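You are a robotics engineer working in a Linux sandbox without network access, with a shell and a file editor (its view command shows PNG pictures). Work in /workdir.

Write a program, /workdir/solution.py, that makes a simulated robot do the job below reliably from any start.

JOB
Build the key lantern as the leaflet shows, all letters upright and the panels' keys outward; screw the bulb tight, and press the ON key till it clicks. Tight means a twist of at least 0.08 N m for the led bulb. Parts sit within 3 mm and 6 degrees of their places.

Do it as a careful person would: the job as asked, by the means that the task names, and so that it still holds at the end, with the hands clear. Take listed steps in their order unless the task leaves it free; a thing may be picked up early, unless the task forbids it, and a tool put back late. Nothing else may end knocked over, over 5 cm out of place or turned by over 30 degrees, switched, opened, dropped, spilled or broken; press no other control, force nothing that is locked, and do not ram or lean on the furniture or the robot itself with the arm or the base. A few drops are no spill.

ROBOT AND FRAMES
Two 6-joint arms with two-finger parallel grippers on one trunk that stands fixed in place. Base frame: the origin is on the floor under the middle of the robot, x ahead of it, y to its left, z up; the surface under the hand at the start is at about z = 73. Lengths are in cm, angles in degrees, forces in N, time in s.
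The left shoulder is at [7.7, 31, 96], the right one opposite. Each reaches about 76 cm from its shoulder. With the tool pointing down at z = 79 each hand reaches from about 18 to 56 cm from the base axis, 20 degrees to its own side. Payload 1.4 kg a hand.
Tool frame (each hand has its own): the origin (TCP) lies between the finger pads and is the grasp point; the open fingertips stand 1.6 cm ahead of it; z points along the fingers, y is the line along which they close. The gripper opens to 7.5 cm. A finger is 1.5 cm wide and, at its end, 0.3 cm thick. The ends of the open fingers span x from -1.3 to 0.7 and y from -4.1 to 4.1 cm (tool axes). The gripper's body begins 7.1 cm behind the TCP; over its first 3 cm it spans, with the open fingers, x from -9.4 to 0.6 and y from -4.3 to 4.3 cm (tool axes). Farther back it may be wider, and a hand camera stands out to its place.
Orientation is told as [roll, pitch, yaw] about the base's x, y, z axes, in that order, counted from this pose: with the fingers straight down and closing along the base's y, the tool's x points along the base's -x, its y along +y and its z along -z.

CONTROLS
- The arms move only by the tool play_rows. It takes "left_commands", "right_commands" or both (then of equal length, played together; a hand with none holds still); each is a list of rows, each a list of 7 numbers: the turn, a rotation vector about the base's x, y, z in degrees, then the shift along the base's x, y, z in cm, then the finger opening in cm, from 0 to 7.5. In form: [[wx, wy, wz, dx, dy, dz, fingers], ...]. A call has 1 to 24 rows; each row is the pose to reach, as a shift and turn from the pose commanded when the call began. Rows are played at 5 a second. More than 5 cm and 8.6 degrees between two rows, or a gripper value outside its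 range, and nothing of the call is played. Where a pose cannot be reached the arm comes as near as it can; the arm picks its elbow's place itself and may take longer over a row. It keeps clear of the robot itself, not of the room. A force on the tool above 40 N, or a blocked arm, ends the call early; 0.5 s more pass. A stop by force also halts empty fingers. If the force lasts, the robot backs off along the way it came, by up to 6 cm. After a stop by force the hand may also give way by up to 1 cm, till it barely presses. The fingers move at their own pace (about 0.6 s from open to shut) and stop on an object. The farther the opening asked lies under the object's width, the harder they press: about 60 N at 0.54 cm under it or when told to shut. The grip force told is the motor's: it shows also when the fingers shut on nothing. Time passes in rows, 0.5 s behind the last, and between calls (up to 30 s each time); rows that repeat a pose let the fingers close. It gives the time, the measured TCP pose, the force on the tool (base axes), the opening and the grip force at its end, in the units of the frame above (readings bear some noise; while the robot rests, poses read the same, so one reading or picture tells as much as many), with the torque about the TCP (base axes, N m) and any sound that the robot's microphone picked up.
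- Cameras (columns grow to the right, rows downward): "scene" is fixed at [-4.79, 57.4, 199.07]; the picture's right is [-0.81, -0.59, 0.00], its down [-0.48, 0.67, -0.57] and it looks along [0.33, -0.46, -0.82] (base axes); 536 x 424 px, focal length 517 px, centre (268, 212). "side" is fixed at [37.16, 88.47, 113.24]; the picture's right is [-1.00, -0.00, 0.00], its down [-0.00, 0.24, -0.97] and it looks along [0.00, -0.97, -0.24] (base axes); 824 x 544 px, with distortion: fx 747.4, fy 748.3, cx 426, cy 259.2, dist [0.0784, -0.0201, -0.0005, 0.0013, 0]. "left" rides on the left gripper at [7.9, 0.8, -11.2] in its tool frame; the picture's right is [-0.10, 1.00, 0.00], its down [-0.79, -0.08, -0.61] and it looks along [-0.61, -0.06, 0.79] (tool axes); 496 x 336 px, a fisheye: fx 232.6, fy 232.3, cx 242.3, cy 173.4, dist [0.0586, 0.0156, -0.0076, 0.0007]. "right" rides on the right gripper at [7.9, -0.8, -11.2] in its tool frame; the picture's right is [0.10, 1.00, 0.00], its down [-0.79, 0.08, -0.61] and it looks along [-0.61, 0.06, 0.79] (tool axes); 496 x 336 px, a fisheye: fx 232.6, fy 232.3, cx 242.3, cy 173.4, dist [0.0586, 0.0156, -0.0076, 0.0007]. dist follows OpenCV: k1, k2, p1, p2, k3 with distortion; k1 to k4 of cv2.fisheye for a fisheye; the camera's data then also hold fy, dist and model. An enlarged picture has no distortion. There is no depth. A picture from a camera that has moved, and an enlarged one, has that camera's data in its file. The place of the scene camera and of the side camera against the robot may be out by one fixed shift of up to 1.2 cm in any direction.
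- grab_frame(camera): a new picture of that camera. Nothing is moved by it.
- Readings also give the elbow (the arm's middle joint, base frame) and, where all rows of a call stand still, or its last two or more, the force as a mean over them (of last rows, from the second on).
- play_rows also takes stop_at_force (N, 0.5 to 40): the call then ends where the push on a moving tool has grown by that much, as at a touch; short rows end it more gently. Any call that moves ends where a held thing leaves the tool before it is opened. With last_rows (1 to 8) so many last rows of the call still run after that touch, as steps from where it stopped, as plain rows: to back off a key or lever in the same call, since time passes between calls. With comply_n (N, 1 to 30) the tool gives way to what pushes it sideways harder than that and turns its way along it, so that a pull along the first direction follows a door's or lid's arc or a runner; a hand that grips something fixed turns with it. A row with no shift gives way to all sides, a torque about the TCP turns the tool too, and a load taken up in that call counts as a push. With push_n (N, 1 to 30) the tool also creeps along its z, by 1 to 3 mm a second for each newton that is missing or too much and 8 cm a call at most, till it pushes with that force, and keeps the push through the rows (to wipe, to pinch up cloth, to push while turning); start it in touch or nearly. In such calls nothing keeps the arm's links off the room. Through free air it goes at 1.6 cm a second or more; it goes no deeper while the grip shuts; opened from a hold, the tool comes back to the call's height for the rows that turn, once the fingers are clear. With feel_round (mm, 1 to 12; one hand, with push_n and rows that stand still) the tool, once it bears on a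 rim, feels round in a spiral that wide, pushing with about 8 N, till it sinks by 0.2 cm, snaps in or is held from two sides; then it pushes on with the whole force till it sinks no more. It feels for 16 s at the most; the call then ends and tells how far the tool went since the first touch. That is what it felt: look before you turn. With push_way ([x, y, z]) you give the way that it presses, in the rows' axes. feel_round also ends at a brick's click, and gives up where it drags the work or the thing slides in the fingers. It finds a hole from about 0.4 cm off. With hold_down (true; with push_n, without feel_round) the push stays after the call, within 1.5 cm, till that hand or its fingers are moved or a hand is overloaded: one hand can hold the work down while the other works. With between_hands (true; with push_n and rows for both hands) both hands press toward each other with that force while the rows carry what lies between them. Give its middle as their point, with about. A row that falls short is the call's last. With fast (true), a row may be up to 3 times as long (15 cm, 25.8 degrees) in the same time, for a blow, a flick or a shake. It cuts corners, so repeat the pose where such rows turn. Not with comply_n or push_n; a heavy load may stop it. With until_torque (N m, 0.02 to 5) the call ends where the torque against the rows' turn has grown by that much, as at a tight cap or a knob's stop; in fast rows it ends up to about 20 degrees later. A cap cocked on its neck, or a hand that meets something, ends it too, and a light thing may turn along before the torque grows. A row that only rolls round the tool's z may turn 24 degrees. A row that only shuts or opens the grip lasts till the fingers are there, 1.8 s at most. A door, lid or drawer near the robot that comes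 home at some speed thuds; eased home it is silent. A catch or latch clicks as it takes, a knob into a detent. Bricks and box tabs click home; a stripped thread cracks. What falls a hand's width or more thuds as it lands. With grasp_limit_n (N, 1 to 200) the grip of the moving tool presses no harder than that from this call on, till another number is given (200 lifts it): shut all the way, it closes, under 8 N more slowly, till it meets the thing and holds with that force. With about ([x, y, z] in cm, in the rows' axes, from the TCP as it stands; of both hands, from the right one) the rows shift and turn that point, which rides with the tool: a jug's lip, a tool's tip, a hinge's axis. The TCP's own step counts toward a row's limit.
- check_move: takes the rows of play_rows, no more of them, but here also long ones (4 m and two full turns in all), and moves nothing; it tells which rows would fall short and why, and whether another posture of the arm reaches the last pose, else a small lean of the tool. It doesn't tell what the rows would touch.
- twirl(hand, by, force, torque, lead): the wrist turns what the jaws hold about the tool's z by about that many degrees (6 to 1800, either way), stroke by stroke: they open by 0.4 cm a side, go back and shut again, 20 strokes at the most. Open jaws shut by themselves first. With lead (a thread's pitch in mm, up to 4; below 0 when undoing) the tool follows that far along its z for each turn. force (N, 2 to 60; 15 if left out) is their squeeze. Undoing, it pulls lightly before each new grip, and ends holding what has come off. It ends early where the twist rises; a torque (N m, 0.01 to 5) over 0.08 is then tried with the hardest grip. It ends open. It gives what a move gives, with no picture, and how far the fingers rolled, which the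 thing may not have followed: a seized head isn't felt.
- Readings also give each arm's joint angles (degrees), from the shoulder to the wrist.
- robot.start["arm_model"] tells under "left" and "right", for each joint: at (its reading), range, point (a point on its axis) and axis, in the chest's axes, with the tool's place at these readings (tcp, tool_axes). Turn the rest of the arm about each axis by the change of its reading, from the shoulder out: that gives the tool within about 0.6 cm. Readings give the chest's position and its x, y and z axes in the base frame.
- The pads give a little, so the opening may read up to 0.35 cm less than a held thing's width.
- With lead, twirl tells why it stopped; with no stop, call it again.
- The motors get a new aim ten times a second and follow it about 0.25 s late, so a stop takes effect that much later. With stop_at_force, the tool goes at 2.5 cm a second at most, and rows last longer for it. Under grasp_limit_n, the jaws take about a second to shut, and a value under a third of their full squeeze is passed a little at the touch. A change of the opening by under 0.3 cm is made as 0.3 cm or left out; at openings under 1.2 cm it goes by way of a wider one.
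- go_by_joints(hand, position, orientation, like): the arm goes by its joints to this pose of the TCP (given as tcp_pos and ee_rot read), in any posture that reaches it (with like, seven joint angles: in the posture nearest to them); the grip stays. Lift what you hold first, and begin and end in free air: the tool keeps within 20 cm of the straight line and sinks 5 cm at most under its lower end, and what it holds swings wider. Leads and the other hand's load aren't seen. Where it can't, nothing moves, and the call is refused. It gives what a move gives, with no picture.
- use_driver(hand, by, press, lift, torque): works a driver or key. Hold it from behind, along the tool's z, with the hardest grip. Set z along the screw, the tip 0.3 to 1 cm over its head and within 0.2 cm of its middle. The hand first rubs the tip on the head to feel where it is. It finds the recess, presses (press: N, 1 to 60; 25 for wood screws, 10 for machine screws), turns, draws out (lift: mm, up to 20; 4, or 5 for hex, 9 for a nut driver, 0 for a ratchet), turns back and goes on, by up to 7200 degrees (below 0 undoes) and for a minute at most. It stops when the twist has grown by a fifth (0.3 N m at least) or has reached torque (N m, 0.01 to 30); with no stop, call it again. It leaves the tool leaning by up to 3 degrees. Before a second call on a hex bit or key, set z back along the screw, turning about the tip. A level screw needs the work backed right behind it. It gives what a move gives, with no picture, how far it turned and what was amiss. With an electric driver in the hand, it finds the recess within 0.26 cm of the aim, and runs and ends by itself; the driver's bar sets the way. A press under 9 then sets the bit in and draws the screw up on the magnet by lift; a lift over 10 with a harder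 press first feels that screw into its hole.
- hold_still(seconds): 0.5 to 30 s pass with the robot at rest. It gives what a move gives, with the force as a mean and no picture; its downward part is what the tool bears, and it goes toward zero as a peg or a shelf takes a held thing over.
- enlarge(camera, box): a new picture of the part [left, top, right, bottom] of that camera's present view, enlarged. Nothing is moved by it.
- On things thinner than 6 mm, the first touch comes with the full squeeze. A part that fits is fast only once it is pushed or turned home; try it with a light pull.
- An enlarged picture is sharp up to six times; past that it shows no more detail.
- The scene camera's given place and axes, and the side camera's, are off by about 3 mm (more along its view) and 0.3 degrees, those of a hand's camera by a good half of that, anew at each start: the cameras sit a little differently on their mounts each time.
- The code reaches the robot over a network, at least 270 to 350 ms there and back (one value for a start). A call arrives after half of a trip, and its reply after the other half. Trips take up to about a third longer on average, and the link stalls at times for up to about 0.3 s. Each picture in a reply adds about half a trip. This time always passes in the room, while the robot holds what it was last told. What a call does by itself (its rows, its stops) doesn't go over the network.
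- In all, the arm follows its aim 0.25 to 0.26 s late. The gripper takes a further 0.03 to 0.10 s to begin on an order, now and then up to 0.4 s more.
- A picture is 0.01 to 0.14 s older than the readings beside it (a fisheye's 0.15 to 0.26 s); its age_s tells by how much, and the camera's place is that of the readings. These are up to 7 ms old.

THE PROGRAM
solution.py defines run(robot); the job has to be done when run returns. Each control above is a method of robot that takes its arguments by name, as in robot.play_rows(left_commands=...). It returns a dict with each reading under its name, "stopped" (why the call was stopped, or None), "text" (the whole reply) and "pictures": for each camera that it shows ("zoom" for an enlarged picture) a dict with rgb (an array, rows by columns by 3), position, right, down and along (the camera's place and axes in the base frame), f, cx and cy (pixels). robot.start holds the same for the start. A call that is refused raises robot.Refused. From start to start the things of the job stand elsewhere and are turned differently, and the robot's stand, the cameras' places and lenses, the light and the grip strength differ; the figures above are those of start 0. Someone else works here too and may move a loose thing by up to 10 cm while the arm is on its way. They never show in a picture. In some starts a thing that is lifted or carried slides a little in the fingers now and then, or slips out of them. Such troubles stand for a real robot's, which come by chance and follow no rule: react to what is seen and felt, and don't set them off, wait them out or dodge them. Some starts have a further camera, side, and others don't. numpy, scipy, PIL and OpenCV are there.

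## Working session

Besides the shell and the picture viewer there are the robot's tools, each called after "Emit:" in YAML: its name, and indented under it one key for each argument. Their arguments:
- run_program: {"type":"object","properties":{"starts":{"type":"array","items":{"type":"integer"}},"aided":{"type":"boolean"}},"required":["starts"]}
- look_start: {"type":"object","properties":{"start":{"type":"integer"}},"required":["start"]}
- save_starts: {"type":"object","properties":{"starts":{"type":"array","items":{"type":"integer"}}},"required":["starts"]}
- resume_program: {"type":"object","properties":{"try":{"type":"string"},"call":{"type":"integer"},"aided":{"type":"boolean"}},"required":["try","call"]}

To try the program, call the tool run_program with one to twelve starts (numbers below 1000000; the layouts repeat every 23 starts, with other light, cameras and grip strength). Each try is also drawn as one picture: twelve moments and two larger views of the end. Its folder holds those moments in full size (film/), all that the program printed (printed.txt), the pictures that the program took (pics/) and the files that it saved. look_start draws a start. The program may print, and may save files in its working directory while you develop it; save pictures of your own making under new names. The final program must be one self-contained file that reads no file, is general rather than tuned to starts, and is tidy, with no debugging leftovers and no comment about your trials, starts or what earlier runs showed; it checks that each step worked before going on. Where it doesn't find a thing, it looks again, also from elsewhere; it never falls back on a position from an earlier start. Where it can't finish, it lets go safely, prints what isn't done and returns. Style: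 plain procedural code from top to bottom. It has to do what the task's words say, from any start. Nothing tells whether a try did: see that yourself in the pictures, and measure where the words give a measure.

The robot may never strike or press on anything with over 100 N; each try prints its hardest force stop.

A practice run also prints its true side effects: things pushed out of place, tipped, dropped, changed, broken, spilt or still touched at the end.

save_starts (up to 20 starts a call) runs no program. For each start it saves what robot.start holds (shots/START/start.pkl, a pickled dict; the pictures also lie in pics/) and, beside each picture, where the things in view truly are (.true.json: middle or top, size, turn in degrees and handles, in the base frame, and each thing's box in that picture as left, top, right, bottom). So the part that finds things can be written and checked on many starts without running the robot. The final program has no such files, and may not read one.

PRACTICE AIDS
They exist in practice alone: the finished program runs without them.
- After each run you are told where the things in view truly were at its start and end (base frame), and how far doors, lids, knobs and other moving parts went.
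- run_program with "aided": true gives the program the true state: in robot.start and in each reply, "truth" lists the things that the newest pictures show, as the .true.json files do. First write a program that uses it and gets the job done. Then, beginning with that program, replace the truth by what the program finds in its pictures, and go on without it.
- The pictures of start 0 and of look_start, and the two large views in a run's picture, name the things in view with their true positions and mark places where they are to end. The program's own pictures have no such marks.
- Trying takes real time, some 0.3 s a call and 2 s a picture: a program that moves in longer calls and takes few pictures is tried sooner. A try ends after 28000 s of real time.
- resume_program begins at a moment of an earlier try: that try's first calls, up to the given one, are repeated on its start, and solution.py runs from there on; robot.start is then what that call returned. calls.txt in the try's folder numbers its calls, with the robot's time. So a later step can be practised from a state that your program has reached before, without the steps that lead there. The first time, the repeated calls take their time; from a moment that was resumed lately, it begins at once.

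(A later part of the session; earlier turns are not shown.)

```bash
cd /workdir && cat src/40_belief.py src/50_motion.py
```

```text
# ---------------------------------------------------------------- what the robot believes
# Each node has a pose on its parent (None is the room, and a hand's name its tool). The filter's state holds
# a twist for each node and, for each arm, the errors of its joints (offset, sag under weight, slack) and
# a shift of the whole arm.

CAMERAS = {hand: f"{hand} camera" for hand in HANDS}
SLOTS = {hand: slice(21 * i, 21 * i + 21) for i, hand in enumerate(HANDS)}
SLOTS.update({name: slice(42 + 6 * i, 48 + 6 * i) for i, name in enumerate([*CAMERAS.values(), *SHAPES])})
SIZE = 42 + 6 * (len(SLOTS) - 2)
SLACK = np.array([0.17, 0.16, 0.16, 0.26, 0.24, 0.24])
BACKLASH = np.array([0.12, 0.08, 0.04, 0.02, 0.09, 0.07])

world = SimpleNamespace(robot=None, poses={}, parents={}, errors={}, covariance=None, arms={}, placed={}, notes={})


def joint_error(hand, joints):
    """What the true joint angles have over their readings, backlash aside."""
    offset, sag, slack = world.errors[hand][:18].reshape(3, 6)
    return offset + sag * gravity(joints) + slack


def joints_now(hand):
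    arm = world.arms[hand]
    return arm.read + joint_error(hand, arm.read) - arm.side * BACKLASH


def base_of(hand):
    return shift(*world.errors[hand][18:])


def tool_at(hand, joints):
    return base_of(hand) @ forward(hand, joints)


def where(name):
    """The pose of a node or a tool in the base frame."""
    if name is None:
        return np.eye(4)
    if name in HANDS:
        return tool_at(name, joints_now(name))
    return where(world.parents[name]) @ world.poses[name]


def sensitivity(name):
    """How the filter's state moves a node, as a twist in the base frame."""
    if name is not None and name not in HANDS:
        matrix = sensitivity(world.parents[name])
        matrix[:, SLOTS[name]] = adjoint(where(name))
        return matrix
    matrix = np.zeros((6, SIZE))
    if name in HANDS:
        moves = adjoint(base_of(name)) @ jacobian(name, joints_now(name))
        matrix[:, SLOTS[name]] = np.c_[moves, moves * gravity(world.arms[name].read), moves, np.eye(6)[:, 3:]]
    return matrix


def relative_sensitivity(name, other):
    """How the filter's state moves a node against another, as a twist in the node's own frame."""
    return adjoint(inverse(where(name))) @ (sensitivity(name) - sensitivity(other))


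def correct(change):
    for hand in HANDS:
        world.errors[hand] = world.errors[hand] + change[SLOTS[hand]]
    for name in world.poses:
        world.poses[name] = world.poses[name] @ twisted(change[SLOTS[name]])


def observe(rows, misfit, noise):
    """Updates the filter with a linear measurement."""
    gain = world.covariance @ rows.T @ np.linalg.inv(rows @ world.covariance @ rows.T + np.diag(np.square(noise)))
    world.covariance = world.covariance - gain @ rows @ world.covariance
    correct(gain @ misfit)


def loosen(name, angle, length, frame=None):
    """Adds doubt to a node's pose, about the axes of a frame (by default the base's axes at the node)."""
    pose = where(name)
    to_own = adjoint(inverse(pose) @ (shift(*pose[:3, 3]) if frame is None else frame))
    spread = np.r_[np.radians(angle) * np.ones(3), length * np.ones(3)]
    world.covariance[SLOTS[name], SLOTS[name]] += to_own * spread ** 2 @ to_own.T


def assume(name, parent, pose, angle, length, frame=None):
    """Starts a node afresh at a pose on its parent."""
    world.parents[name], world.poses[name] = parent, pose
    world.covariance[SLOTS[name], :] = world.covariance[:, SLOTS[name]] = 0
    loosen(name, angle, length, frame)


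def hand_over(name, parent):
    """Gives a node another parent and leaves it where it is."""
    change = np.eye(SIZE)
    change[SLOTS[name]] = relative_sensitivity(name, parent)
    world.covariance = change @ world.covariance @ change.T
    world.poses[name], world.parents[name] = inverse(where(parent)) @ where(name), parent


def forget(name):
    world.poses.pop(name, None)
    world.parents.pop(name, None)


def children(name):
    return [child for child in world.poses if world.parents[child] == name and child in SHAPES]


def known(name):
    return name is None or name in HANDS or name in world.poses and known(world.parents[name])


def things():
    return [name for name in SHAPES if known(name)]


def middle_of(name):
    bounds = np.array(SHAPES[name]["bounds"])
    return carry(where(name), [(bounds[:, :3] + bounds[:, 3:6]).max(0) / 2 + (bounds[:, :3] - bounds[:, 3:6]).min(0) / 2])[0]


def size_of(name):
    """The radius of a ball round a thing."""
    return norm(carry(where(name), skin(SHAPES[name]["bounds"])) - middle_of(name), axis=1).max()


def snapshot():
    return dict(world.poses), dict(world.parents), dict(world.errors), world.covariance.copy()


def restore(saved):
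    world.poses, world.parents, world.errors, world.covariance = (item.copy() for item in saved)


def renew_slack(hand, travel):
    """A joint that has travelled takes up its slack anew."""
    kept = np.exp(-travel / 12)
    world.errors[hand] = world.errors[hand] * np.r_[np.ones(12), kept, np.ones(3)]
    scale, index = np.ones(SIZE), np.arange(SIZE)[SLOTS[hand]][12:18]
    scale[index] = kept
    world.covariance *= np.outer(scale, scale)
    world.covariance[index, index] += (1 - kept ** 2) * SLACK ** 2


# ---------------------------------------------------------------- keeping clear

ROOM = [(shift(), (60, 0, TABLE - 10, 45, 100, 10, 0)), (shift(), (-2, 0, 45, 15, 45, 46, 0))]


def load_of(hand):
    """The things that move with a hand."""
    held = children(hand)
    return held + [child for name in held for child in children(name)]


def arm_balls(hand, joints, opening):
    groups = LINK_BALLS[:3] + [hand_balls(opening)]
    centres = [carry(base_of(hand) @ link, balls[:, :3]) for link, balls in zip(links(hand, joints), groups)]
    return np.concatenate(centres, -2), np.concatenate(groups)[:, 3]


def obstacles(hand, skip=()):
    """All that an arm must not hit: the room, the things and the other arm (with no hand given, neither arm)."""
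    items = ROOM + world.notes["unseen"]
    for name in things():
        if name not in skip and not (hand and name in load_of(hand)):
            items += [(where(name), bounds) for bounds in SHAPES[name]["bounds"]]
    if hand:
        other = OTHER[hand]
        centres, radii = arm_balls(other, joints_now(other), world.arms[other].width)
        items += [(shift(), (*centre, 0, 0, radius + 3, radius + 3)) for centre, radius in zip(centres, radii) if radius > 1.3]
    return scene_of(items)


def scene_of(items):
    frames, bounds = (np.array(column, float) for column in zip(*items))
    return inverse(frames @ shift(*bounds[:, :3].T)), bounds[:, 3:]


def gaps(points, frame, size):
    """How far points lie outside one bound."""
    over = np.abs(points @ frame[:3, :3].T + frame[:3, 3]) - size[:3]
    x, y, z = np.moveaxis(over, -1, 0)
    flat = np.hypot(np.maximum(x, 0), np.maximum(y, 0)) + np.minimum(np.maximum(x, y), 0) - size[3]
    return np.hypot(np.maximum(flat, 0), np.maximum(z, 0)) + np.minimum(np.maximum(flat, z), 0)


def clearance(centres, radii, scene, enough=4.0):
    """The least gap between balls (last axis but one) and a scene, up to a gap that is enough."""
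    shape, centres = centres.shape[:-1], centres.reshape(-1, 3)
    least, radii = np.full(len(centres), enough), np.broadcast_to(radii, shape).ravel()
    lowest = centres[:, 2] - radii - enough
    for frame, size in zip(*scene):
        middle = -frame[:3, 3] @ frame[:3, :3]
        extent = (size[:3] + (size[3], size[3], 0)) @ np.abs(frame[:3, :3])
        near = np.flatnonzero(lowest < middle[2] + extent[2])
        for axis in (1, 0):
            near = near[np.abs(centres[near, axis] - middle[axis]) < extent[axis] + enough + radii[near]]
        least[near] = np.minimum(least[near], gaps(centres[near], frame, size) - radii[near])
    return least.reshape(shape).min(-1)


def skin(bounds):
    """Points on some bounds."""
    points = []
    for x, y, z, a, b, c, radius in bounds:
        for level in np.linspace(z - c, z + c, 2 + int(c)):
            points.append(circle(radius + a, level, x, y, 8) if radius else around(oblong(2 * a, 2 * b, level, x, y), 1 + int(max(a, b))))
    return np.concatenate(points)


def room_for(hand, joints, scene, opening, load=None):
    """The clearance of an arm in each posture, with a load given as points in the tool's frame."""
    centres, radii = arm_balls(hand, joints, opening)
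    if load is not None:
        centres = np.concatenate([centres, carry(tool_at(hand, joints), load)], -2)
        radii = np.r_[radii, np.zeros(len(load))]
    return clearance(centres, radii, scene)


def reach(hand, poses):
    """The true joint angles for tool poses, and their margin to the arm's limits."""
    joints, stretch = backward(hand, inverse(base_of(hand)) @ poses)
    read = joints - world.errors[hand][:6]
    return joints, np.minimum(np.minimum(read - LOWEST, HIGHEST - read).min(-1), stretch)


# ---------------------------------------------------------------- moving the arms

FRICTION = np.array([0.38, 1.2, 0.85, 0.85, 0.72, 0.75])
WEIGHTS = {"plinth": 4.5, "keycap": 0, "bulb": 0.15, "tube": 0.4, "post": 0.2, "panel": 0.6, "frame": 0.8, "roof": 0.7}


def read_pose(reply, hand):
    axes = Rotation.from_euler("xyz", reply[f"{hand}_ee_rot"], degrees=True).as_matrix()
    pose = shift(*reply[f"{hand}_tcp_pos"])
    pose[:3, :3] = axes
    return pose @ DOWN


def read_joints(reply, hand):
    return (backward(hand, read_pose(reply, hand))[0] + np.delete(reply[f"{hand}_joint angles"], 2)) / 2


def take_readings(reply):
    for hand, arm in world.arms.items():
        joints = read_joints(reply, hand)
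        renew_slack(hand, np.maximum(np.abs(joints - arm.read) - 0.1, 0))
        arm.read, arm.width = joints, reply[f"{hand}_gripper_width"]
    world.notes["reply"] = reply
    return reply["stopped"]


def take_charge(hand):
    """Makes the commanded pose known again, by commanding the pose that the arm is in."""
    arm = world.arms[hand]
    arm.aim = np.clip(arm.read, LOWEST + 1, HIGHEST - 1)
    pose = forward(hand, arm.aim)
    angles = Rotation.from_matrix((pose @ DOWN)[:3, :3]).as_euler("xyz", degrees=True)
    try:
        take_readings(world.robot.go_by_joints(hand=hand, position=pose[:3, 3].tolist(), orientation=angles.tolist()))
    except world.robot.Refused:
        pass


def spaced(hand, corners, length, angle):
    """Postures along a way through corner postures, with steps no longer than given."""
    path = []
    for start, end in zip(corners, corners[1:]):
        poses = forward(hand, np.linspace(start, end, 7))
        far = norm(np.diff(poses[:, :3, 3], axis=0), axis=1).max() / length
        turned = norm(turn_of(poses[1:] @ inverse(poses[:-1])), axis=1).max() / angle
        path += list(np.linspace(start, end, 2 + int(6 * max(far, turned)))[1:])


def play(hand, aims, opening=None, **options):
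    """Commands joint angles, one set a row. Returns why the arm stopped early, if it did."""
    arm = world.arms[hand]
    arm.opening = arm.opening if opening is None else float(np.clip(opening, 0, 7.5))
    path = [arm.aim]
    for aim in np.clip(aims, LOWEST + 0.5, HIGHEST - 0.5):
        path += list(spaced(hand, [path[-1], aim], 4.9, 8.4))
    for first in range(1, len(path), 24):
        start, poses = forward(hand, arm.aim), forward(hand, path[first:first + 24])
        rows = np.c_[turn_of(poses @ inverse(start)), poses[:, :3, 3] - start[:3, 3], np.full(len(poses), arm.opening)]
        stopped = take_readings(world.robot.play_rows(**{f"{hand}_commands": rows.tolist()}, **options))
        arm.aim = path[first:first + 24][-1]
        if stopped:
            take_charge(hand)
            return stopped
    return None


def aims_for(hand, path):
    """The commands that take the true joints along a path: ahead of it by each moving joint's friction."""
    arm = world.arms[hand]
    path = np.asarray(path, float)
    aims, push, last = [], np.zeros(6), joints_now(hand)
    for joints in path:
        moving = np.abs(joints - last) > 0.12
        push, last = np.where(moving, np.sign(joints - last), push), np.where(moving, joints, last)
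        arm.side = np.where(push == 0, arm.side, push)
        lag = np.where(push > 0, arm.lag[0], np.where(push < 0, arm.lag[1], arm.lag.mean(0)))
        aims.append(joints - joint_error(hand, joints) + arm.side * BACKLASH + lag)
    return np.array(aims)


def give(hand, joints, force, point):
    """How far each joint gives while the tool exerts a force at a point."""
    moves = jacobian(hand, joints)
    return np.degrees(np.degrees(force @ (moves[3:] + np.cross(moves[:3].T, point).T)) / 100 / STIFFNESS)


def bearing(hand, joints):
    """How far each joint gives under what the hand holds."""
    return sum((give(hand, joints, np.array([0, 0, WEIGHTS[kind(name)]]), carry(
        tool_at(hand, joints) @ inverse(where(hand)), [middle_of(name)])[0]) for name in children(hand)), np.zeros(6))


def drive(hand, path, opening=None, learn=False):
    """Moves along a path of true joint angles in free air. Slow moves teach the joints' friction."""
    arm, before, load = world.arms[hand], world.arms[hand].read, bearing(hand, path[-1])
    stopped = play(hand, aims_for(hand, path) + np.linspace(bearing(hand, path[0]), load, len(path)), opening)
    if stopped:
        raise Trouble(f"the {hand} arm was stopped: {stopped}")
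    for joint in np.flatnonzero(learn & (np.abs(arm.read - before) > 0.7)):
        way = int(arm.side[joint] < 0)
        lag = np.clip(arm.side[joint] * (arm.aim - load - arm.read)[joint], 0.3 * FRICTION[joint], 2 * FRICTION[joint])
        arm.lag[way, joint] += 0.3 * (arm.side[joint] * lag - arm.lag[way, joint])


def raised(hand, joints, count=120):
    """A posture, and random postures above and behind it."""
    pose, heading = tool_at(hand, joints), turn(z=(1 if hand == "right" else -1) * joints[0])
    up, back, pitch = (random.uniform(0, 1, (count, 3)) * random.uniform(0, 1, (count, 1)) * (24, 16, 40)).T
    poses = shift(*pose[:3, 3]) @ heading @ shift(-back, 0, up) @ turn(y=-pitch) @ inverse(heading) @ shift(*-pose[:3, 3]) @ pose
    found, margin = reach(hand, poses)
    return np.r_[[joints], found[margin > 2]]


def travel(hand, goal, opening=None):
    """Takes an arm and its load to a posture by a way that keeps clear of everything."""
    arm, start, scene = world.arms[hand], joints_now(hand), obstacles(hand)
    opening = None if load_of(hand) else opening
    load = [carry(inverse(where(hand)) @ where(name), skin(SHAPES[name]["bounds"])) for name in load_of(hand)]
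    load = np.concatenate(load) if load else None
    width = arm.width if opening is None else max(arm.width, opening)
    firsts, lasts = raised(hand, start), raised(hand, goal)
    ways = [(start, start, goal, goal)]
    ways += [(start, firsts[random.integers(len(firsts))], lasts[random.integers(len(lasts))], goal) for _ in range(250)]
    ways.sort(key=lambda way: np.abs(np.diff(way, axis=0) * (1, 1, 1, 0.7, 0.7, 0.5)).max(1).sum())
    ends = room_for(hand, np.array([start, goal]), scene, width, load)
    best = (-np.inf, None)
    for way in ways[:20] + ways[20::4]:
        way = [corner for corner, before in zip(way, (None,) + way) if before is None or (corner != before).any()]
        path = spaced(hand, way, 1.5, 5)
        steps = np.arange(1, len(path) + 1)
        wanted = np.minimum(np.minimum(ends[0] + 0.3 * steps - 0.4, ends[1] + 0.3 * steps[::-1] - 0.4), 3)
        spare = (room_for(hand, path, scene, width, load) - wanted).min()
        best = max(best, (spare, way), key=lambda item: item[0])
        if spare >= 0:
            break
    if best[0] < -2:
        raise Trouble(f"no clear way for the {hand} arm")
    legs = [spaced(hand, leg, 4.2, 7.3) for leg in zip(best[1], best[1][1:])]
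    drive(hand, np.concatenate([np.r_[leg, leg[-1:]] for leg in legs]), opening)


def straight(hand, pose, step=1.0, opening=None):
    """Moves the tool to a pose in a straight line."""
    now = where(hand)
    count = 2 + int(max(norm(pose[:3, 3] - now[:3, 3]) / step, norm(turn_of(pose @ inverse(now))) / (3 * step)))
    shares = np.arange(1, count + 1) / count
    path, margin = reach(hand, between(now, pose, 1 - (1 - shares) ** 1.4))
    if margin.min() < 0:
        raise Trouble(f"the {hand} arm cannot reach")
    drive(hand, path, opening, learn=step <= 1)


def settle(hand, pose, tolerance=0.2):
    """Goes straight to a pose, and on until the readings agree."""
    for _ in range(3):
        straight(hand, pose)
        if norm(where(hand)[:3, 3] - pose[:3, 3]) < tolerance:
            break


def fingers(hand, opening, force=200):
    """Moves the fingers alone, with the arm relaxed. Returns their opening."""
    arm = world.arms[hand]
    play(hand, [arm.read + arm.lag.mean(0)] * 4, opening, grasp_limit_n=force)
    return arm.width


def camera_pose(picture):
    pose = shift(*picture["position"])
    pose[:3, :3] = Rotation.from_matrix(np.array([picture[key] for key in ("right", "down", "along")]).T).as_matrix()
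    return pose


def station(hand, far, bearing, pitch, height=98.0):
    """A posture above the table from which the camera looks down and outward."""
    pose = shift(*SHOULDER[:2], height) @ turn(z=bearing) @ shift(far) @ turn(y=-pitch) @ DOWN
    return reach(hand, MIRROR[hand] @ pose @ MIRROR[hand])[0]


def first_doubt(hand):
    """The covariance of an arm's errors. They leave the tool's position nearly right in the middle of its range."""
    joints = station(hand, 40, -10, 0, 80)
    moves = (adjoint(shift(*-forward(hand, joints)[:3, 3])) @ jacobian(hand, joints))[3:]
    ties = np.eye(21)
    ties[18:, :12] = -np.c_[moves, moves * gravity(joints)]
    spread = np.r_[0.7, 0.7, 0.7, 3, 3, 3, np.full(6, 0.7), SLACK, np.full(3, 0.4)]
    return ties * spread ** 2 @ ties.T


def wake_up(robot):
    world.robot, world.covariance = robot, np.zeros((SIZE, SIZE))
    world.notes.update(unseen=[], red={})
    for hand in HANDS:
        joints, lens = read_joints(robot.start, hand), robot.start["pictures"][hand]
        mount = inverse(forward(hand, joints)) @ camera_pose(lens)
        world.arms[hand] = SimpleNamespace(read=joints, aim=joints, side=np.zeros(6), lag=np.array([FRICTION, -FRICTION]),
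                                           opening=7.5, width=7.5, mount=mount, lens=lens, table=BRIGHT_TABLE)
        world.errors[hand] = np.zeros(21)
        world.covariance[SLOTS[hand], SLOTS[hand]] = first_doubt(hand)
        assume(CAMERAS[hand], hand, mount, 0.25, 0.16)
    for hand in HANDS:
        take_charge(hand)
```

```bash
cd /workdir && cat src/60_vision.py
```

```text
# ---------------------------------------------------------------- matching edges

def project(lens, points):
    """Pixels for points in the camera's frame."""
    flat = points[..., :2] / np.maximum(points[..., 2:], 0.1)
    if lens.get("model") == "fisheye":
        radius = norm(points[..., :2], axis=-1, keepdims=True) + 1e-9
        angle = np.arctan2(radius, points[..., 2:])
        flat = points[..., :2] / radius * angle * np.polyval([*lens["dist"][::-1], 1], angle ** 2)
    return flat * (lens["f"], lens.get("fy", lens["f"])) + (lens["cx"], lens["cy"])


def photograph(hand, target=None, radius=None):
    """A picture from a hand's camera: all of its view, or a ball round a target enlarged."""
    arm = world.arms[hand]
    if target is None:
        picture = world.robot.grab_frame(camera=hand)["pictures"][hand]
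    else:
        point, size = carry(inverse(where(CAMERAS[hand])), [target])[0], np.array(arm.lens["rgb"].shape[1::-1])
        half = np.clip(arm.lens["f"] * np.arctan(radius / norm(point)), 42, 130)
        middle = np.clip(project(arm.lens, point), half, size - half)
        picture = world.robot.enlarge(camera=hand, box=np.r_[middle - half, middle + half].tolist())["pictures"]["zoom"]
    seen = backward(hand, camera_pose(picture) @ inverse(arm.mount))[0]
    arm.read = np.where(np.abs(seen - arm.read) < 0.15, (seen + arm.read) / 2, seen)
    image = cv2.GaussianBlur(8 * np.sqrt(picture["rgb"].astype(np.float32) + 4), (0, 0), 1.0)
    return {**picture, "hand": hand, "image": image, "maps": {}}


def outlines(form, eye):
    """The sharp edges of a shape, with the outlines that its round parts show to an eye."""
    lines = list(form["lines"])
    for x, y, r0, z0, r1, z1 in form["cones"]:
        away = eye[:2] - (x, y)
        cosine = (r0 + (r1 - r0) / (z1 - z0) * (eye[2] - z0)) / max(norm(away), 1e-6)
        for side in (-1, 1) * bool(abs(cosine) < 1):
            angle = np.arctan2(away[1], away[0]) + side * np.arccos(cosine)
            lines.append([(x + r * np.cos(angle), y + r * np.sin(angle), z) for r, z in ((r0, z0), (r1, z1))])
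    for radius in form["balls"]:
        share = (radius / norm(eye)) ** 2
        axes = np.linalg.svd(eye[None])[2]
        ring = share * eye + circle(radius * np.sqrt(1 - share), 0, count=36) @ axes[[1, 2, 0]]
        lines += [line for line in wires(ring)["lines"] if line[:, 2].min() > -0.65 * radius]
    return np.array(lines)


def hidden(points, eye, hulls):
    """Which points lie behind or in any of some convex hulls."""
    planes, starts = np.concatenate(hulls), np.cumsum([0] + [len(planes) for planes in hulls[:-1]])
    height = planes[:, :3] @ points.T + planes[:, 3:] + 0.03
    slope = planes[:, :3] @ (eye - points).T
    share = -height / np.where(np.abs(slope) < 1e-9, 1e-9, slope)
    enters = np.maximum.reduceat(np.where(slope < 0, share, 0), starts)
    leaves = np.minimum.reduceat(np.where(slope >= 0, share, 1), starts)
    return (np.maximum(enters, 0) < np.minimum(leaves, 1)).any(0)


def in_sight(hand, points, tool=None, skip=()):
    """Which points are hidden from a hand's camera by no thing and not by the hand, were the tool at a pose."""
    tool = where(hand) if tool is None else tool
    eye, clear = (tool @ world.poses[CAMERAS[hand]])[:3, 3], np.ones(len(points), bool)
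    blockers = [(tool, hand_hulls(world.arms[hand].width), 20)]
    blockers += [(tool @ inverse(where(hand)) @ where(name) if name in load_of(hand) else where(name),
                  SHAPES[name]["hulls"], 20 if "board" in name else 13) for name in things() if name not in skip]
    for pose, hulls, size in blockers:
        back = inverse(pose)
        near = clear & (norm(np.cross(unit(points - eye), pose[:3, 3] - eye), axis=1) < size)
        if near.any():
            clear[near] = ~hidden(carry(back, points[near]), carry(back, [eye])[0], hulls)
    return clear


def in_camera(view, name):
    return inverse(where(CAMERAS[view["hand"]])) @ where(name)


def edge_samples(view, name):
    """Points along the visible edges of a thing: their places, directions and the length each stands for."""
    pose = in_camera(view, name)
    lines = outlines(SHAPES[name], inverse(pose)[:3, 3])
    ends = project(view, carry(pose, lines.reshape(-1, 3))).reshape(-1, 2, 2)
    pixels = norm(ends[:, 1] - ends[:, 0], axis=1)
    counts = np.clip(np.ceil(pixels / 8), 1, 150).astype(int) * (pixels > 2)
    index = np.repeat(np.arange(len(lines)), counts)
    shares = (np.arange(len(index)) - np.repeat(np.cumsum(counts) - counts, counts) + 0.5) / counts[index]
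    spans = (lines[:, 1] - lines[:, 0])[index]
    points = lines[index, 0] + shares[:, None] * spans
    seen = carry(pose, points)
    at = project(view, seen)
    keep = (seen[:, 2] > 3) & (at > 4).all(1) & (at < np.array(view["rgb"].shape[1::-1]) - 4).all(1)
    keep[keep] = in_sight(view["hand"], carry(where(name), points[keep]))
    return points[keep], unit(spans[keep]), (norm(spans, axis=1) / counts[index])[keep]


def imaged(view, pose, points, directions):
    """Where edge points show, their edges' normals, and how the pixels move with the thing's twist."""
    seen = carry(pose, points)
    at = project(view, seen)
    slopes = np.stack([project(view, seen + 0.001 * axis) - at for axis in pose[:3, :3].T], -1) / 0.001
    along = unit(np.einsum("nij,nj->ni", slopes, directions))
    return at, along[:, ::-1] * (1, -1), np.concatenate([np.cross(points[:, None], slopes), slopes], -1)


def nearest_edges(view, at, normals, span):
    """How far along each normal the likeliest edge lies, and how sure it is."""
    steps, profile = np.arange(-span - 2, span + 3), 0
    for side in (-1.5, 0, 1.5):
        grid = ((at + side * normals[:, ::-1] * (1, -1))[:, None] + steps[:, None] * normals[:, None] - 0.5).astype(np.float32)
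        profile = profile + cv2.remap(view["image"], grid, None, cv2.INTER_LINEAR, borderMode=cv2.BORDER_REPLICATE) / 3
    slope = norm(profile[:, 2:] - profile[:, :-2], axis=2) / 2
    before, here, after = slope[:, :-2], slope[:, 1:-1], slope[:, 2:]
    merit = ((here > before) & (here >= after)) * np.minimum(here, 4) * np.exp(-2 * (steps[2:-2] / span) ** 2)
    best = np.arange(len(at)), merit.argmax(1)
    a, b, c = before[best], here[best], after[best]
    offset = steps[2:-2][best[1]] + np.clip((a - c) / np.minimum(2 * (a - 2 * b + c), -1e-6), -0.5, 0.5)
    return offset, np.clip((b - 0.8) / 1.7, 0, 1) * (merit[best] > 0)


def edge_maps(view, radius):
    """For eight directions, how much of an edge of that direction lies within a radius of each pixel."""
    maps = view["maps"]
    if 0 not in maps:
        x, y = (cv2.Sobel(view["image"], cv2.CV_32F, *order) / 8 for order in ((1, 0), (0, 1)))
        xx, xy, yy = (cv2.GaussianBlur((a * b).sum(2), (0, 0), 1.0) for a, b in ((x, x), (x, y), (y, y)))
        maps[0] = []
        for angle in np.arange(8) * np.pi / 8:
            across = np.maximum(np.cos(angle) ** 2 * xx + np.sin(2 * angle) * xy + np.sin(angle) ** 2 * yy, 0)
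            strength = np.sqrt(across) - 1.3 * np.sqrt(np.maximum(xx + yy - across, 0))
            maps[0].append(np.clip((strength - 0.6) / 2.5, 0, 1).astype(np.float32))
    if radius not in maps:
        box = np.ones((radius + 1, radius + 1), np.uint8)
        maps[radius] = np.array([cv2.blur(cv2.dilate(item, box), box.shape) for item in maps[0]])
    return maps[radius]


def hunt(view, at, normals, motion, covariance):
    """Searches the poses that a covariance allows, from coarse to fine, for the twist that fits edges best."""
    root = np.linalg.cholesky(covariance + 1e-10 * np.eye(6))
    some = random.permutation(len(at))[:300]
    at, moves = at[some], motion[some].reshape(-1, 6) @ root
    _, gains, axes = np.linalg.svd(moves / np.sqrt(len(at)), full_matrices=False)
    if gains[0] < 1.2:
        return np.zeros(6)
    bins = np.round(np.arctan2(normals[some, 1], normals[some, 0]) * 8 / np.pi).astype(int) % 8
    moves, (height, width) = (axes @ moves.T).astype(np.float32), view["image"].shape[:2]
    radius = next((r for r in (2, 4, 8, 16) if np.prod(np.maximum(3 * gains / r, 1)) < 2000), 32)
    elite, spread = np.zeros((1, 6)), np.full(6, 1.3)
    for radius in [r for r in (32, 16, 8, 4, 2) if r <= radius] + [2]:
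        count = 3000 if len(elite) == 1 else 1200
        trials = np.r_[elite, elite[random.integers(len(elite), size=count)] + random.normal(size=(count, 6)) * spread]
        x, y = np.moveaxis((at.astype(np.float32) + (trials.astype(np.float32) @ moves).reshape(len(trials), -1, 2)).astype(np.int32), -1, 0)
        fit = edge_maps(view, radius).ravel()[(bins * height + np.clip(y, 0, height - 1)) * width + np.clip(x, 0, width - 1)]
        elite = trials[np.argsort(0.003 * (trials ** 2).sum(1) - fit.mean(1))[:16]]
        spread = np.minimum(0.45 * radius / gains, 0.6)
    return root @ axes.T @ elite[0]


def match(view, names):
    """Fits things that move together to a picture and updates the filter.

    Returns the share of edges found, and as evidence the length of those found less that of those missed.
    """
    camera, prior = CAMERAS[view["hand"]], world.covariance
    samples = {name: edge_samples(view, name) for name in names}
    if sum(len(points) for points, _, _ in samples.values()) < 15:
        return 0.0, -np.inf
    leader = relative_sensitivity(names[0], camera)
    doubt = leader @ prior @ leader.T
    moves = [(carry(link, points), directions @ link[:3, :3].T) for name, (points, directions, _) in samples.items()
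             for link in [inverse(where(names[0])) @ where(name)]]
    twist = hunt(view, *imaged(view, in_camera(view, names[0]), *map(np.concatenate, zip(*moves))), doubt)
    moved = prior @ leader.T @ np.linalg.solve(doubt + 1e-10 * np.eye(6), twist)
    correct(moved)
    for step, span in enumerate((7, 5, 4, 3, 3)):
        if step in (0, 2):
            samples = {name: edge_samples(view, name) for name in names}
        rows, information, pull, found = [], [], [], []
        for name, (points, directions, lengths) in samples.items():
            if len(points):
                at, normals, motion = imaged(view, in_camera(view, name), points, directions)
                slopes = np.einsum("ni,nij->nj", normals, motion)
                offset, sure = nearest_edges(view, at, normals, span)
                noise = 0.35 ** 2 + 0.018 ** 2 * (slopes[:, 3:] ** 2).sum(1)
                weights = sure * lengths / 1.5 / noise / (1 + offset ** 2 / (noise + (span / 4) ** 2))
                floor = np.eye(6) + (slopes.T * weights @ slopes) * np.r_[np.full(3, 0.001), np.full(3, 0.01)] ** 2
                information.append(np.linalg.solve(floor, slopes.T * weights @ slopes))
                pull.append(np.linalg.solve(floor, slopes.T @ (weights * offset)))
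                rows.append(relative_sensitivity(name, camera))
                found.append(np.c_[sure * np.exp(-offset ** 2 / (2 * noise + 1.5)), lengths])
        if not rows:
            return 0.0, -np.inf
        weighted = np.concatenate([item @ row for item, row in zip(information, rows)])
        gain = prior @ np.concatenate(rows).T
        gain = gain @ np.linalg.inv(np.eye(len(weighted)) + weighted @ gain)
        change = gain @ (np.concatenate(pull) + weighted @ moved) - moved
        correct(change)
        moved = moved + change
    posterior = prior - gain @ weighted @ prior
    world.covariance = (posterior + posterior.T) / 2
    found, lengths = np.concatenate(found).T
    return np.average(found, weights=lengths), (found - 0.45) @ lengths


def confirm(view, names, least=0.4):
    """Matches things and keeps the result only if enough of their edges are there."""
    saved = snapshot()
    quality = match(view, names)[0]
    if quality < least:
        restore(saved)
    return quality >= least


def refit(view, name, angle, length, frame=None):
    """Matches a thing that may have moved a little, or much more if that fits clearly better. Returns the quality."""
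    saved, results = snapshot(), []
    for scale, handicap in ((1, 0), (4, 0.05), (12, 0.08)):
        restore(saved)
        loosen(name, np.minimum(np.multiply(angle, scale), 15), np.multiply(length, scale), frame)
        quality, evidence = match(view, [name])
        results.append((evidence - handicap * (abs(evidence) + 5), quality, snapshot(), scale))
    _, quality, best, scale = max(results, key=lambda result: result[0])
    restore(best if quality > 0.45 else saved)
    report("refit", name, view, [quality, float(scale), *[result[0] for result in results]])
    return quality


def go_and_view(hand, target, distance, towards, points, skip=()):
    """Takes a hand's camera to where it sees a target and most of some points, from about a direction."""
    count, towards, now = 6000, unit(np.array(towards, float)), joints_now(hand)
    out = unit(towards + random.normal(size=(count, 3)) * 0.5)
    aside = unit(np.cross(out, random.normal(size=(count, 3))))
    rays = shift(*(target + out * distance * random.uniform(0.9, 1.35, (count, 1))).T)
    rays[:, :3, :3] = np.stack([np.cross(out, aside), aside, -out], -1)
    tools = rays @ turn(y=random.uniform(12, 19, count)) @ turn(x=random.uniform(-12, 12, count))
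    tools = tools @ shift(*-world.poses[CAMERAS[hand]][:3, 3])
    joints, margin = reach(hand, tools)
    costs = np.degrees(np.arccos(out @ towards)) + 0.25 * np.abs(joints - now).max(1)
    order = np.argsort(costs)
    order = order[margin[order] > 5]
    order = order[room_for(hand, joints[order], obstacles(hand), 7.5) > 3][:60] if len(order) else order
    if not len(order):
        raise Trouble(f"the {hand} camera finds no place to look from")
    best = min(order, key=lambda index: costs[index] - 150 * in_sight(hand, points, tools[index], skip).mean())
    travel(hand, joints[best], 7.5)
```

```bash
cd /workdir && cat src/70_finding.py
```

```text
# ---------------------------------------------------------------- finding things

# Mean and spread of log(red / green), log(blue / green) and log(green), each less that of the table.
COLOURS = {"table": ((0, 0, -0.05), (0.045, 0.04, 0.22)), "walnut": ((0.16, 0.03, -0.62), (0.075, 0.055, 0.25)),
           "white": ((-0.11, 0.2, 0.08), (0.06, 0.06, 0.2)), "green": ((-0.16, 0.14, -0.5), (0.07, 0.045, 0.25)),
           "yellow": ((0.03, -0.44, -0.1), (0.07, 0.12, 0.2)), "beech": ((0.13, -0.18, -0.3), (0.055, 0.07, 0.3)),
           "brass": ((0.24, -0.7, -0.6), (0.12, 0.28, 0.35)), "red": ((0.8, 0.11, -1.0), (0.22, 0.1, 0.45)),
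           "gray": ((-0.11, 0.27, -1.2), (0.08, 0.06, 0.5))}
BRIGHT_TABLE = np.array([5.44, 5.3, 5.06])
AREA = np.array([(20, -68), (70, 58)])
STATIONS = np.array([(23, -30, 4), (22, 10, 4), (43, 12, 12), (46, -32, 14)])  # reach, bearing and pitch of the tool
HEADINGS = turn(z=np.arange(0, 360, 30))

# The turns after which a thing looks nearly the same.
LIKENESSES = {"plinth": shift(y=-1.6) @ QUARTERS @ shift(y=1.6), "keycap": QUARTERS, "post": QUARTERS, "panel": QUARTERS[::2]}


def ground(points, skip=None):
    """The height of the table, board or plinth under some points."""
    heights = np.full(points.shape[:-1], TABLE)
    for name in SUPPORTS:
        if known(name) and name != skip:
            top = SHAPES[name]["bounds"][0]
            inside = (np.abs(carry(inverse(where(name)), points) - top[:3])[..., :2] < top[3:5]).all(-1)
            heights[inside] = where(name)[2, 3]
    return heights


def sampled(view, image, points):
    """An image's values where points of the base frame show; its border stands for all that is out of view."""
    at = project(view, carry(inverse(where(CAMERAS[view["hand"]])), points))
    x, y = np.moveaxis(np.clip(at, 0, np.array(image.shape[1::-1]) - 1).astype(int), -1, 0)
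    return image[y, x]


def tones_of(logs):
    return np.stack([logs[..., 0] - logs[..., 1], logs[..., 2] - logs[..., 1], logs[..., 1]], -1)


def colour_odds(view):
    """For each colour, how likely each pixel is to have it. The table, even overexposed, is the reference."""
    logs, brightest = np.log(np.pad(view["rgb"][1:-1, 1:-1], ((1, 1), (1, 1), (0, 0))).astype(np.float32) + 8), np.log(260)
    table = sampled(view, logs, np.c_[random.uniform((32, -65), (68, 55), (4000, 2)), np.full(4000, TABLE)])
    table = table[(table[:, 1] > 4.4) & (table[:, 2] < table[:, 1] - 0.08)]
    table = np.median(table[table[:, 1] >= np.median(table[:, 1]) - 0.2], 0) if len(table) else BRIGHT_TABLE
    table = np.where(table < brightest, table, np.maximum(table, table[2] + (0.38, 0.24, 0)))
    world.arms[view["hand"]].table, odds, tones = table, {}, tones_of(logs)
    for colour, ((red, blue, green), spread) in COLOURS.items():
        mean = tones_of(np.minimum(table + green + (red, 0, blue), brightest))
        odds[colour] = np.exp(-0.5 * (((tones - mean) / spread) ** 2).sum(-1))
    total = sum(odds.values()) + 0.01
    return {colour: (item / total).astype(np.float32) for colour, item in odds.items()}


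def colour_maps(view):
    """The colours' odds, less what belongs to known things."""
    if "colours" not in view:
        view["colours"] = colour_odds(view)
    maps = {colour: item.copy() for colour, item in view["colours"].items()}
    for name in things():
        for index, bounds in enumerate(SHAPES[name]["bounds"]):
            points = carry(in_camera(view, name), skin([bounds + (0, 0, 0, 0.15, 0.15, 0.15, 0)]))
            if (points[:, 2] > 1).any():
                outline = cv2.convexHull(project(view, points[points[:, 2] > 1]).astype(np.int32))
                for colour in [SHAPES[name]["spots"][0][0]] if name in SUPPORTS and index == 0 else maps:
                    cv2.fillConvexPoly(maps[colour], outline, 0)
    return maps


def guesses(view, name):
    """The two places where a thing's colours fit a wide picture best, each as likely resting poses."""
    maps, patches, rests = colour_maps(view), SHAPES[name]["spots"], np.array(RESTS[name][0])
    colour, _, points = patches[0]
    middle, size = points.mean(0), norm(points - points.mean(0), axis=1).max()

    def poses_of(trials):
        poses = turn(z=trials[:, 2]) @ rests[trials[:, 3].astype(int)]
        poses[:, :2, 3] += trials[:, :2] - carry(poses, [middle])[:, 0, :2]
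        poses[:, 2, 3] += TABLE if name in STANDING else ground(trials[:, :3])
        return poses

    def scores_of(trials):
        poses = poses_of(trials)
        return sum(weight * sampled(view, maps[key], carry(poses, probes)).mean(1) for key, weight, probes in patches)

    def refined(best, freedom):
        for step in (1.0, 0.5, 0.25):
            near = best + random.normal(size=(100, 4)) * step * (0.5 + size / 12, 0.5 + size / 12, freedom, 0)
            near = np.r_[[best], near]
            best = near[scores_of(near).argmax()]
        return best

    facing = name in STANDING and name != "plinth"
    low, high = ((64, -35), (90, 25)) if name == "leaflet" else AREA
    trials = np.c_[random.uniform(low, high, (40000, 2)), random.uniform(-1, 1, 40000) * (45 if facing else 180) - 90,
                   random.integers(len(rests), size=40000)]
    trials = trials[norm(trials[:, :2] - where(CAMERAS[view["hand"]])[:2, 3], axis=1) < 33 + size]
    probes = points[random.integers(len(points), size=(len(trials), 2))]
    trials = trials[sampled(view, maps[colour], carry(poses_of(trials), probes)).min(1) > 0.4][:4000]
    places = []
    while len(trials) and len(places) < 2:
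        starts = trials[np.argsort(-scores_of(trials))[:4]]
        best = max((refined(start, 5 + 50 / size) for start in starts), key=lambda trial: scores_of(trial[None])[0])
        if scores_of(best[None])[0] < 0.5:
            break
        others = [(*best[:2], best[2] + yaw, rest) for rest in range(len(rests)) for yaw in range(0, 360, 30)]
        others = np.array([best] + [refined(np.array(other), 0) for other in others if size < 6])
        scores = scores_of(others)
        order = np.argsort(0.06 * others[:, 3] - scores)
        places.append(poses_of(others[order[scores[order] > 0.7 * scores.max()]]))
        trials = trials[norm(trials[:, :2] - best[:2], axis=1) > size + 2]
    return places


def recognise(view, name, poses, angle, length, parent=None):
    """Tries poses for a thing on a picture and keeps the best. Returns its quality, evidence and lead in evidence."""
    saved, results = snapshot(), []
    for pose in poses:
        restore(saved)
        assume(name, parent, inverse(where(parent)) @ pose, angle, length)
        results.append((*match(view, [name] + children(name)), snapshot()))
    results.sort(key=lambda result: -result[1])
    quality, evidence, best = results[0]
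    restore(best)
    return quality, evidence, evidence - max([0] + [result[1] for result in results[1:]])


def tinted(view, name, colour, other, points):
    """The share of some points on a thing whose hue is nearer to one colour than to another."""
    logs = np.log(sampled(view, view["rgb"], carry(where(name), points)) + 8.0)
    hues = tones_of(logs - world.arms[view["hand"]].table)[:, :2]
    near, far = (norm((hues - COLOURS[key][0][:2]) / COLOURS[key][1][:2], axis=1) for key in (colour, other))
    return np.mean(near < far)


def identify(view, name, poses):
    """Fits the best of some rough poses, and then the best of its likenesses. Returns the quality, or 0 for no fit."""
    saved, tilt, (colour, _, points) = snapshot(), RESTS[name][1], SHAPES[name]["spots"][0]
    angle, length = ((tilt, tilt, 5), (2, 2, 0.05)) if name in STANDING else ((tilt, tilt, 11), (0.7, 0.7, 0.5))
    recognise(view, name, poses, angle, length)
    poses = where(name) @ LIKENESSES.get(kind(name), [np.eye(4)])
    restore(saved)
    quality, evidence, lead = recognise(view, name, poses, np.minimum(angle, 5), length)
    report("identify", name, view, [quality, evidence, lead, tinted(view, name, colour, "table", points)])
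    needed = min(1.5 * size_of(name), 25) + 9 * len(children(name)) * (name != "plinth")
    if quality < 0.58 or evidence < needed or name in ("bulb", "tube") and tinted(view, name, colour, "table", points) < 0.5:
        restore(saved)
        return 0.0
    return quality


def lay_down(name):
    """Tells the filter that a loose thing's lowest points lie on what is under them."""
    points = carry(where(name), np.unique(np.reshape(SHAPES[name]["lines"], (-1, 3)), axis=0))
    points = np.r_[points, np.reshape([where(name)[:3, 3] - (0, 0, radius) for radius in SHAPES[name]["balls"]], (-1, 3))]
    heights = ground(points)
    spaces = points[:, 2] - heights
    low = np.flatnonzero(spaces < spaces.min() + 0.15)
    under = [board for board in SUPPORTS if np.allclose(heights[low], where(board)[2, 3])] or [None]
    if abs(spaces.min()) < 0.7 and np.ptp(ground(points[low, None] + square(0.8, 0))) == 0:
        moves = sensitivity(name) - sensitivity(under[0])
        rows = moves[5] + np.outer(points[low, 1], moves[0]) - np.outer(points[low, 0], moves[1])
        observe(rows, -spaces[low], np.full(len(low), 0.025 * np.sqrt(len(low))))


def search(wide, name):
    """Looks for a thing in a wide picture, and checks each likely place on an enlarged one."""
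    for poses in guesses(wide, name):
        assume(name, None, poses[0], 1, 1)
        view = wide if name == "leaflet" else photograph(wide["hand"], middle_of(name), size_of(name) + 2)
        forget(name)
        if identify(view, name, poses[0] @ LIKENESSES[name] if name == "plinth" else poses):
            return True
    return False


def park(hand):
    goal = station(hand, 24, 50, 12, 100)
    if np.abs(joints_now(hand) - goal).max() > 8:
        travel(hand, goal)


def fill_racks():
    """The posts and panels stand in the racks of boards that are yet to be found."""
    for board in SUPPORTS[1:]:
        assume(board, None, shift(), 0, 0)
    for name, x, yaw in zip(POSTS, (-8.4, -2.8, 2.8, 8.4), (180, 90, 180, 270)):
        assume(name, "post board", shift(x, 8.73, 2.05) @ turn(z=yaw), 0.7, 0.1)
    for name, y in zip(PANELS, PANEL_ROWS):
        assume(name, "panel board", shift(-5, y) @ turn(x=2), 1.0, 0.12)
    for board in SUPPORTS[1:]:
        forget(board)


def review(view, skip=None):
    """Fits every standing or lying thing that a picture shows, and returns the names of those that fit."""
    return [name for name in things() if world.parents[name] is None and name not in ("leaflet", skip)
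            and confirm(view, [name] + [child for child in children(name) if child != skip], 0.55)]


def find(names, first="right"):
    """Looks over the table with both hands, from other places each round, until the things are found."""
    world.notes["unseen"] = [(shift(), (50, 0, 81, 25, 70, 8, 0))] if set(names) & set(STANDING) else []
    for attempt in range(5):
        for hand in sorted(HANDS, key=lambda hand: hand != first):
            for far, bearing, pitch in STATIONS + random.normal(size=STATIONS.shape) * (2, 12, 0) * (attempt > 1):
                if all(map(known, names)):
                    break
                park(OTHER[hand])
                travel(hand, station(hand, far, bearing, pitch), 7.5 * (attempt % 3 < 2))
                view = photograph(hand)
                review(view)
                report("wide", hand, view)
                for name in names:
                    if not known(name) and (name in STANDING or all(map(known, SUPPORTS))):
                        search(view, name)
    world.notes["unseen"] = []
    missing = [name for name in names if not known(name)]
    if missing:
        raise Trouble("cannot find the " + ", ".join(missing))


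def nearer_hand(point):
    return HANDS[int(point[1] < 0)]


def resting(name):
    """The pose believed of a thing, and every way that it could rest there."""
    poses = products(HEADINGS, np.array(RESTS[name][0]))
    poses[:, :3, 3] += middle_of(name) - carry(poses, carry(inverse(where(name)), [middle_of(name)]))[:, 0]
    return np.r_[[where(name)], poses]


def close_view(name, towards=(0, 0, 1)):
    """Takes a camera to a thing and returns an enlarged picture of it."""
    middle = middle_of(name)
    hand = nearer_hand(middle)
    park(OTHER[hand])
    points = carry(where(name), skin(SHAPES[name]["bounds"]))
    go_and_view(hand, middle, 19 + size_of(name), towards, points + unit(points - middle) * 0.5 + (0, 0, 0.5), [name] + children(name))
    return photograph(hand, middle, size_of(name) + 2.5)


def examine(name):
    """Makes sure on a close picture how a thing lies, and seeks it anew if it is gone."""
    for attempt in range(8):
        if not known(name):
            find([name])
        middle, parent = middle_of(name), world.parents[name]
        view = close_view(name, carry(turn(z=110 * attempt), [(-0.35, -0.25, 1)])[0])
        review(view, name)
        if parent:
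            if refit(view, name, 1.0, 0.15) > 0.55:
                return
        else:
            quality = identify(view, name, resting(name) if size_of(name) < 5.5 else [where(name)])
            if quality > 0.72 - 0.03 * attempt:
                if name not in STANDING:
                    lay_down(name)
                return
            if quality:
                continue
        if attempt % 2:
            forget(name)
            if not search(photograph(view["hand"]), name):
                find([name], nearer_hand(middle))
    raise Trouble(f"cannot make out how the {name} lies")


def read_rack(board):
    """Looks which way the posts' grooves or the panels' keys face, and which panels are red."""
    view = close_view(board, (-0.6, 0, 1))
    if not confirm(view, [board] + children(board), 0.55):
        examine(board)
        view = close_view(board, (-0.6, 0, 1))
    for name in children(board):
        view, saved = photograph(view["hand"], middle_of(name) + (0, 0, 2), 6), snapshot()
        pose = where(name)
        _, _, lead = recognise(view, name, pose @ LIKENESSES[kind(name)], 0.7, 0.1, board)
        turned = norm(turn_of(inverse(pose) @ where(name))) > 45
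        if turned and lead < 5:
            restore(saved)
        if name in PANELS:
            keys = np.array([(x, -0.8, z) for x in (-2.9, -1, 1, 2.9) for z in (3.6, 5.5, 7.5)])
            keys = keys[in_sight(view["hand"], carry(where(name), keys), skip=[name])]
            world.notes["red"][name] = tinted(view, name, "red", "table", keys) > 0.4
        report("rack", name, view, (round(lead, 1), turned, name in PANELS and (len(keys), tinted(view, name, "red", "table", keys))))
```

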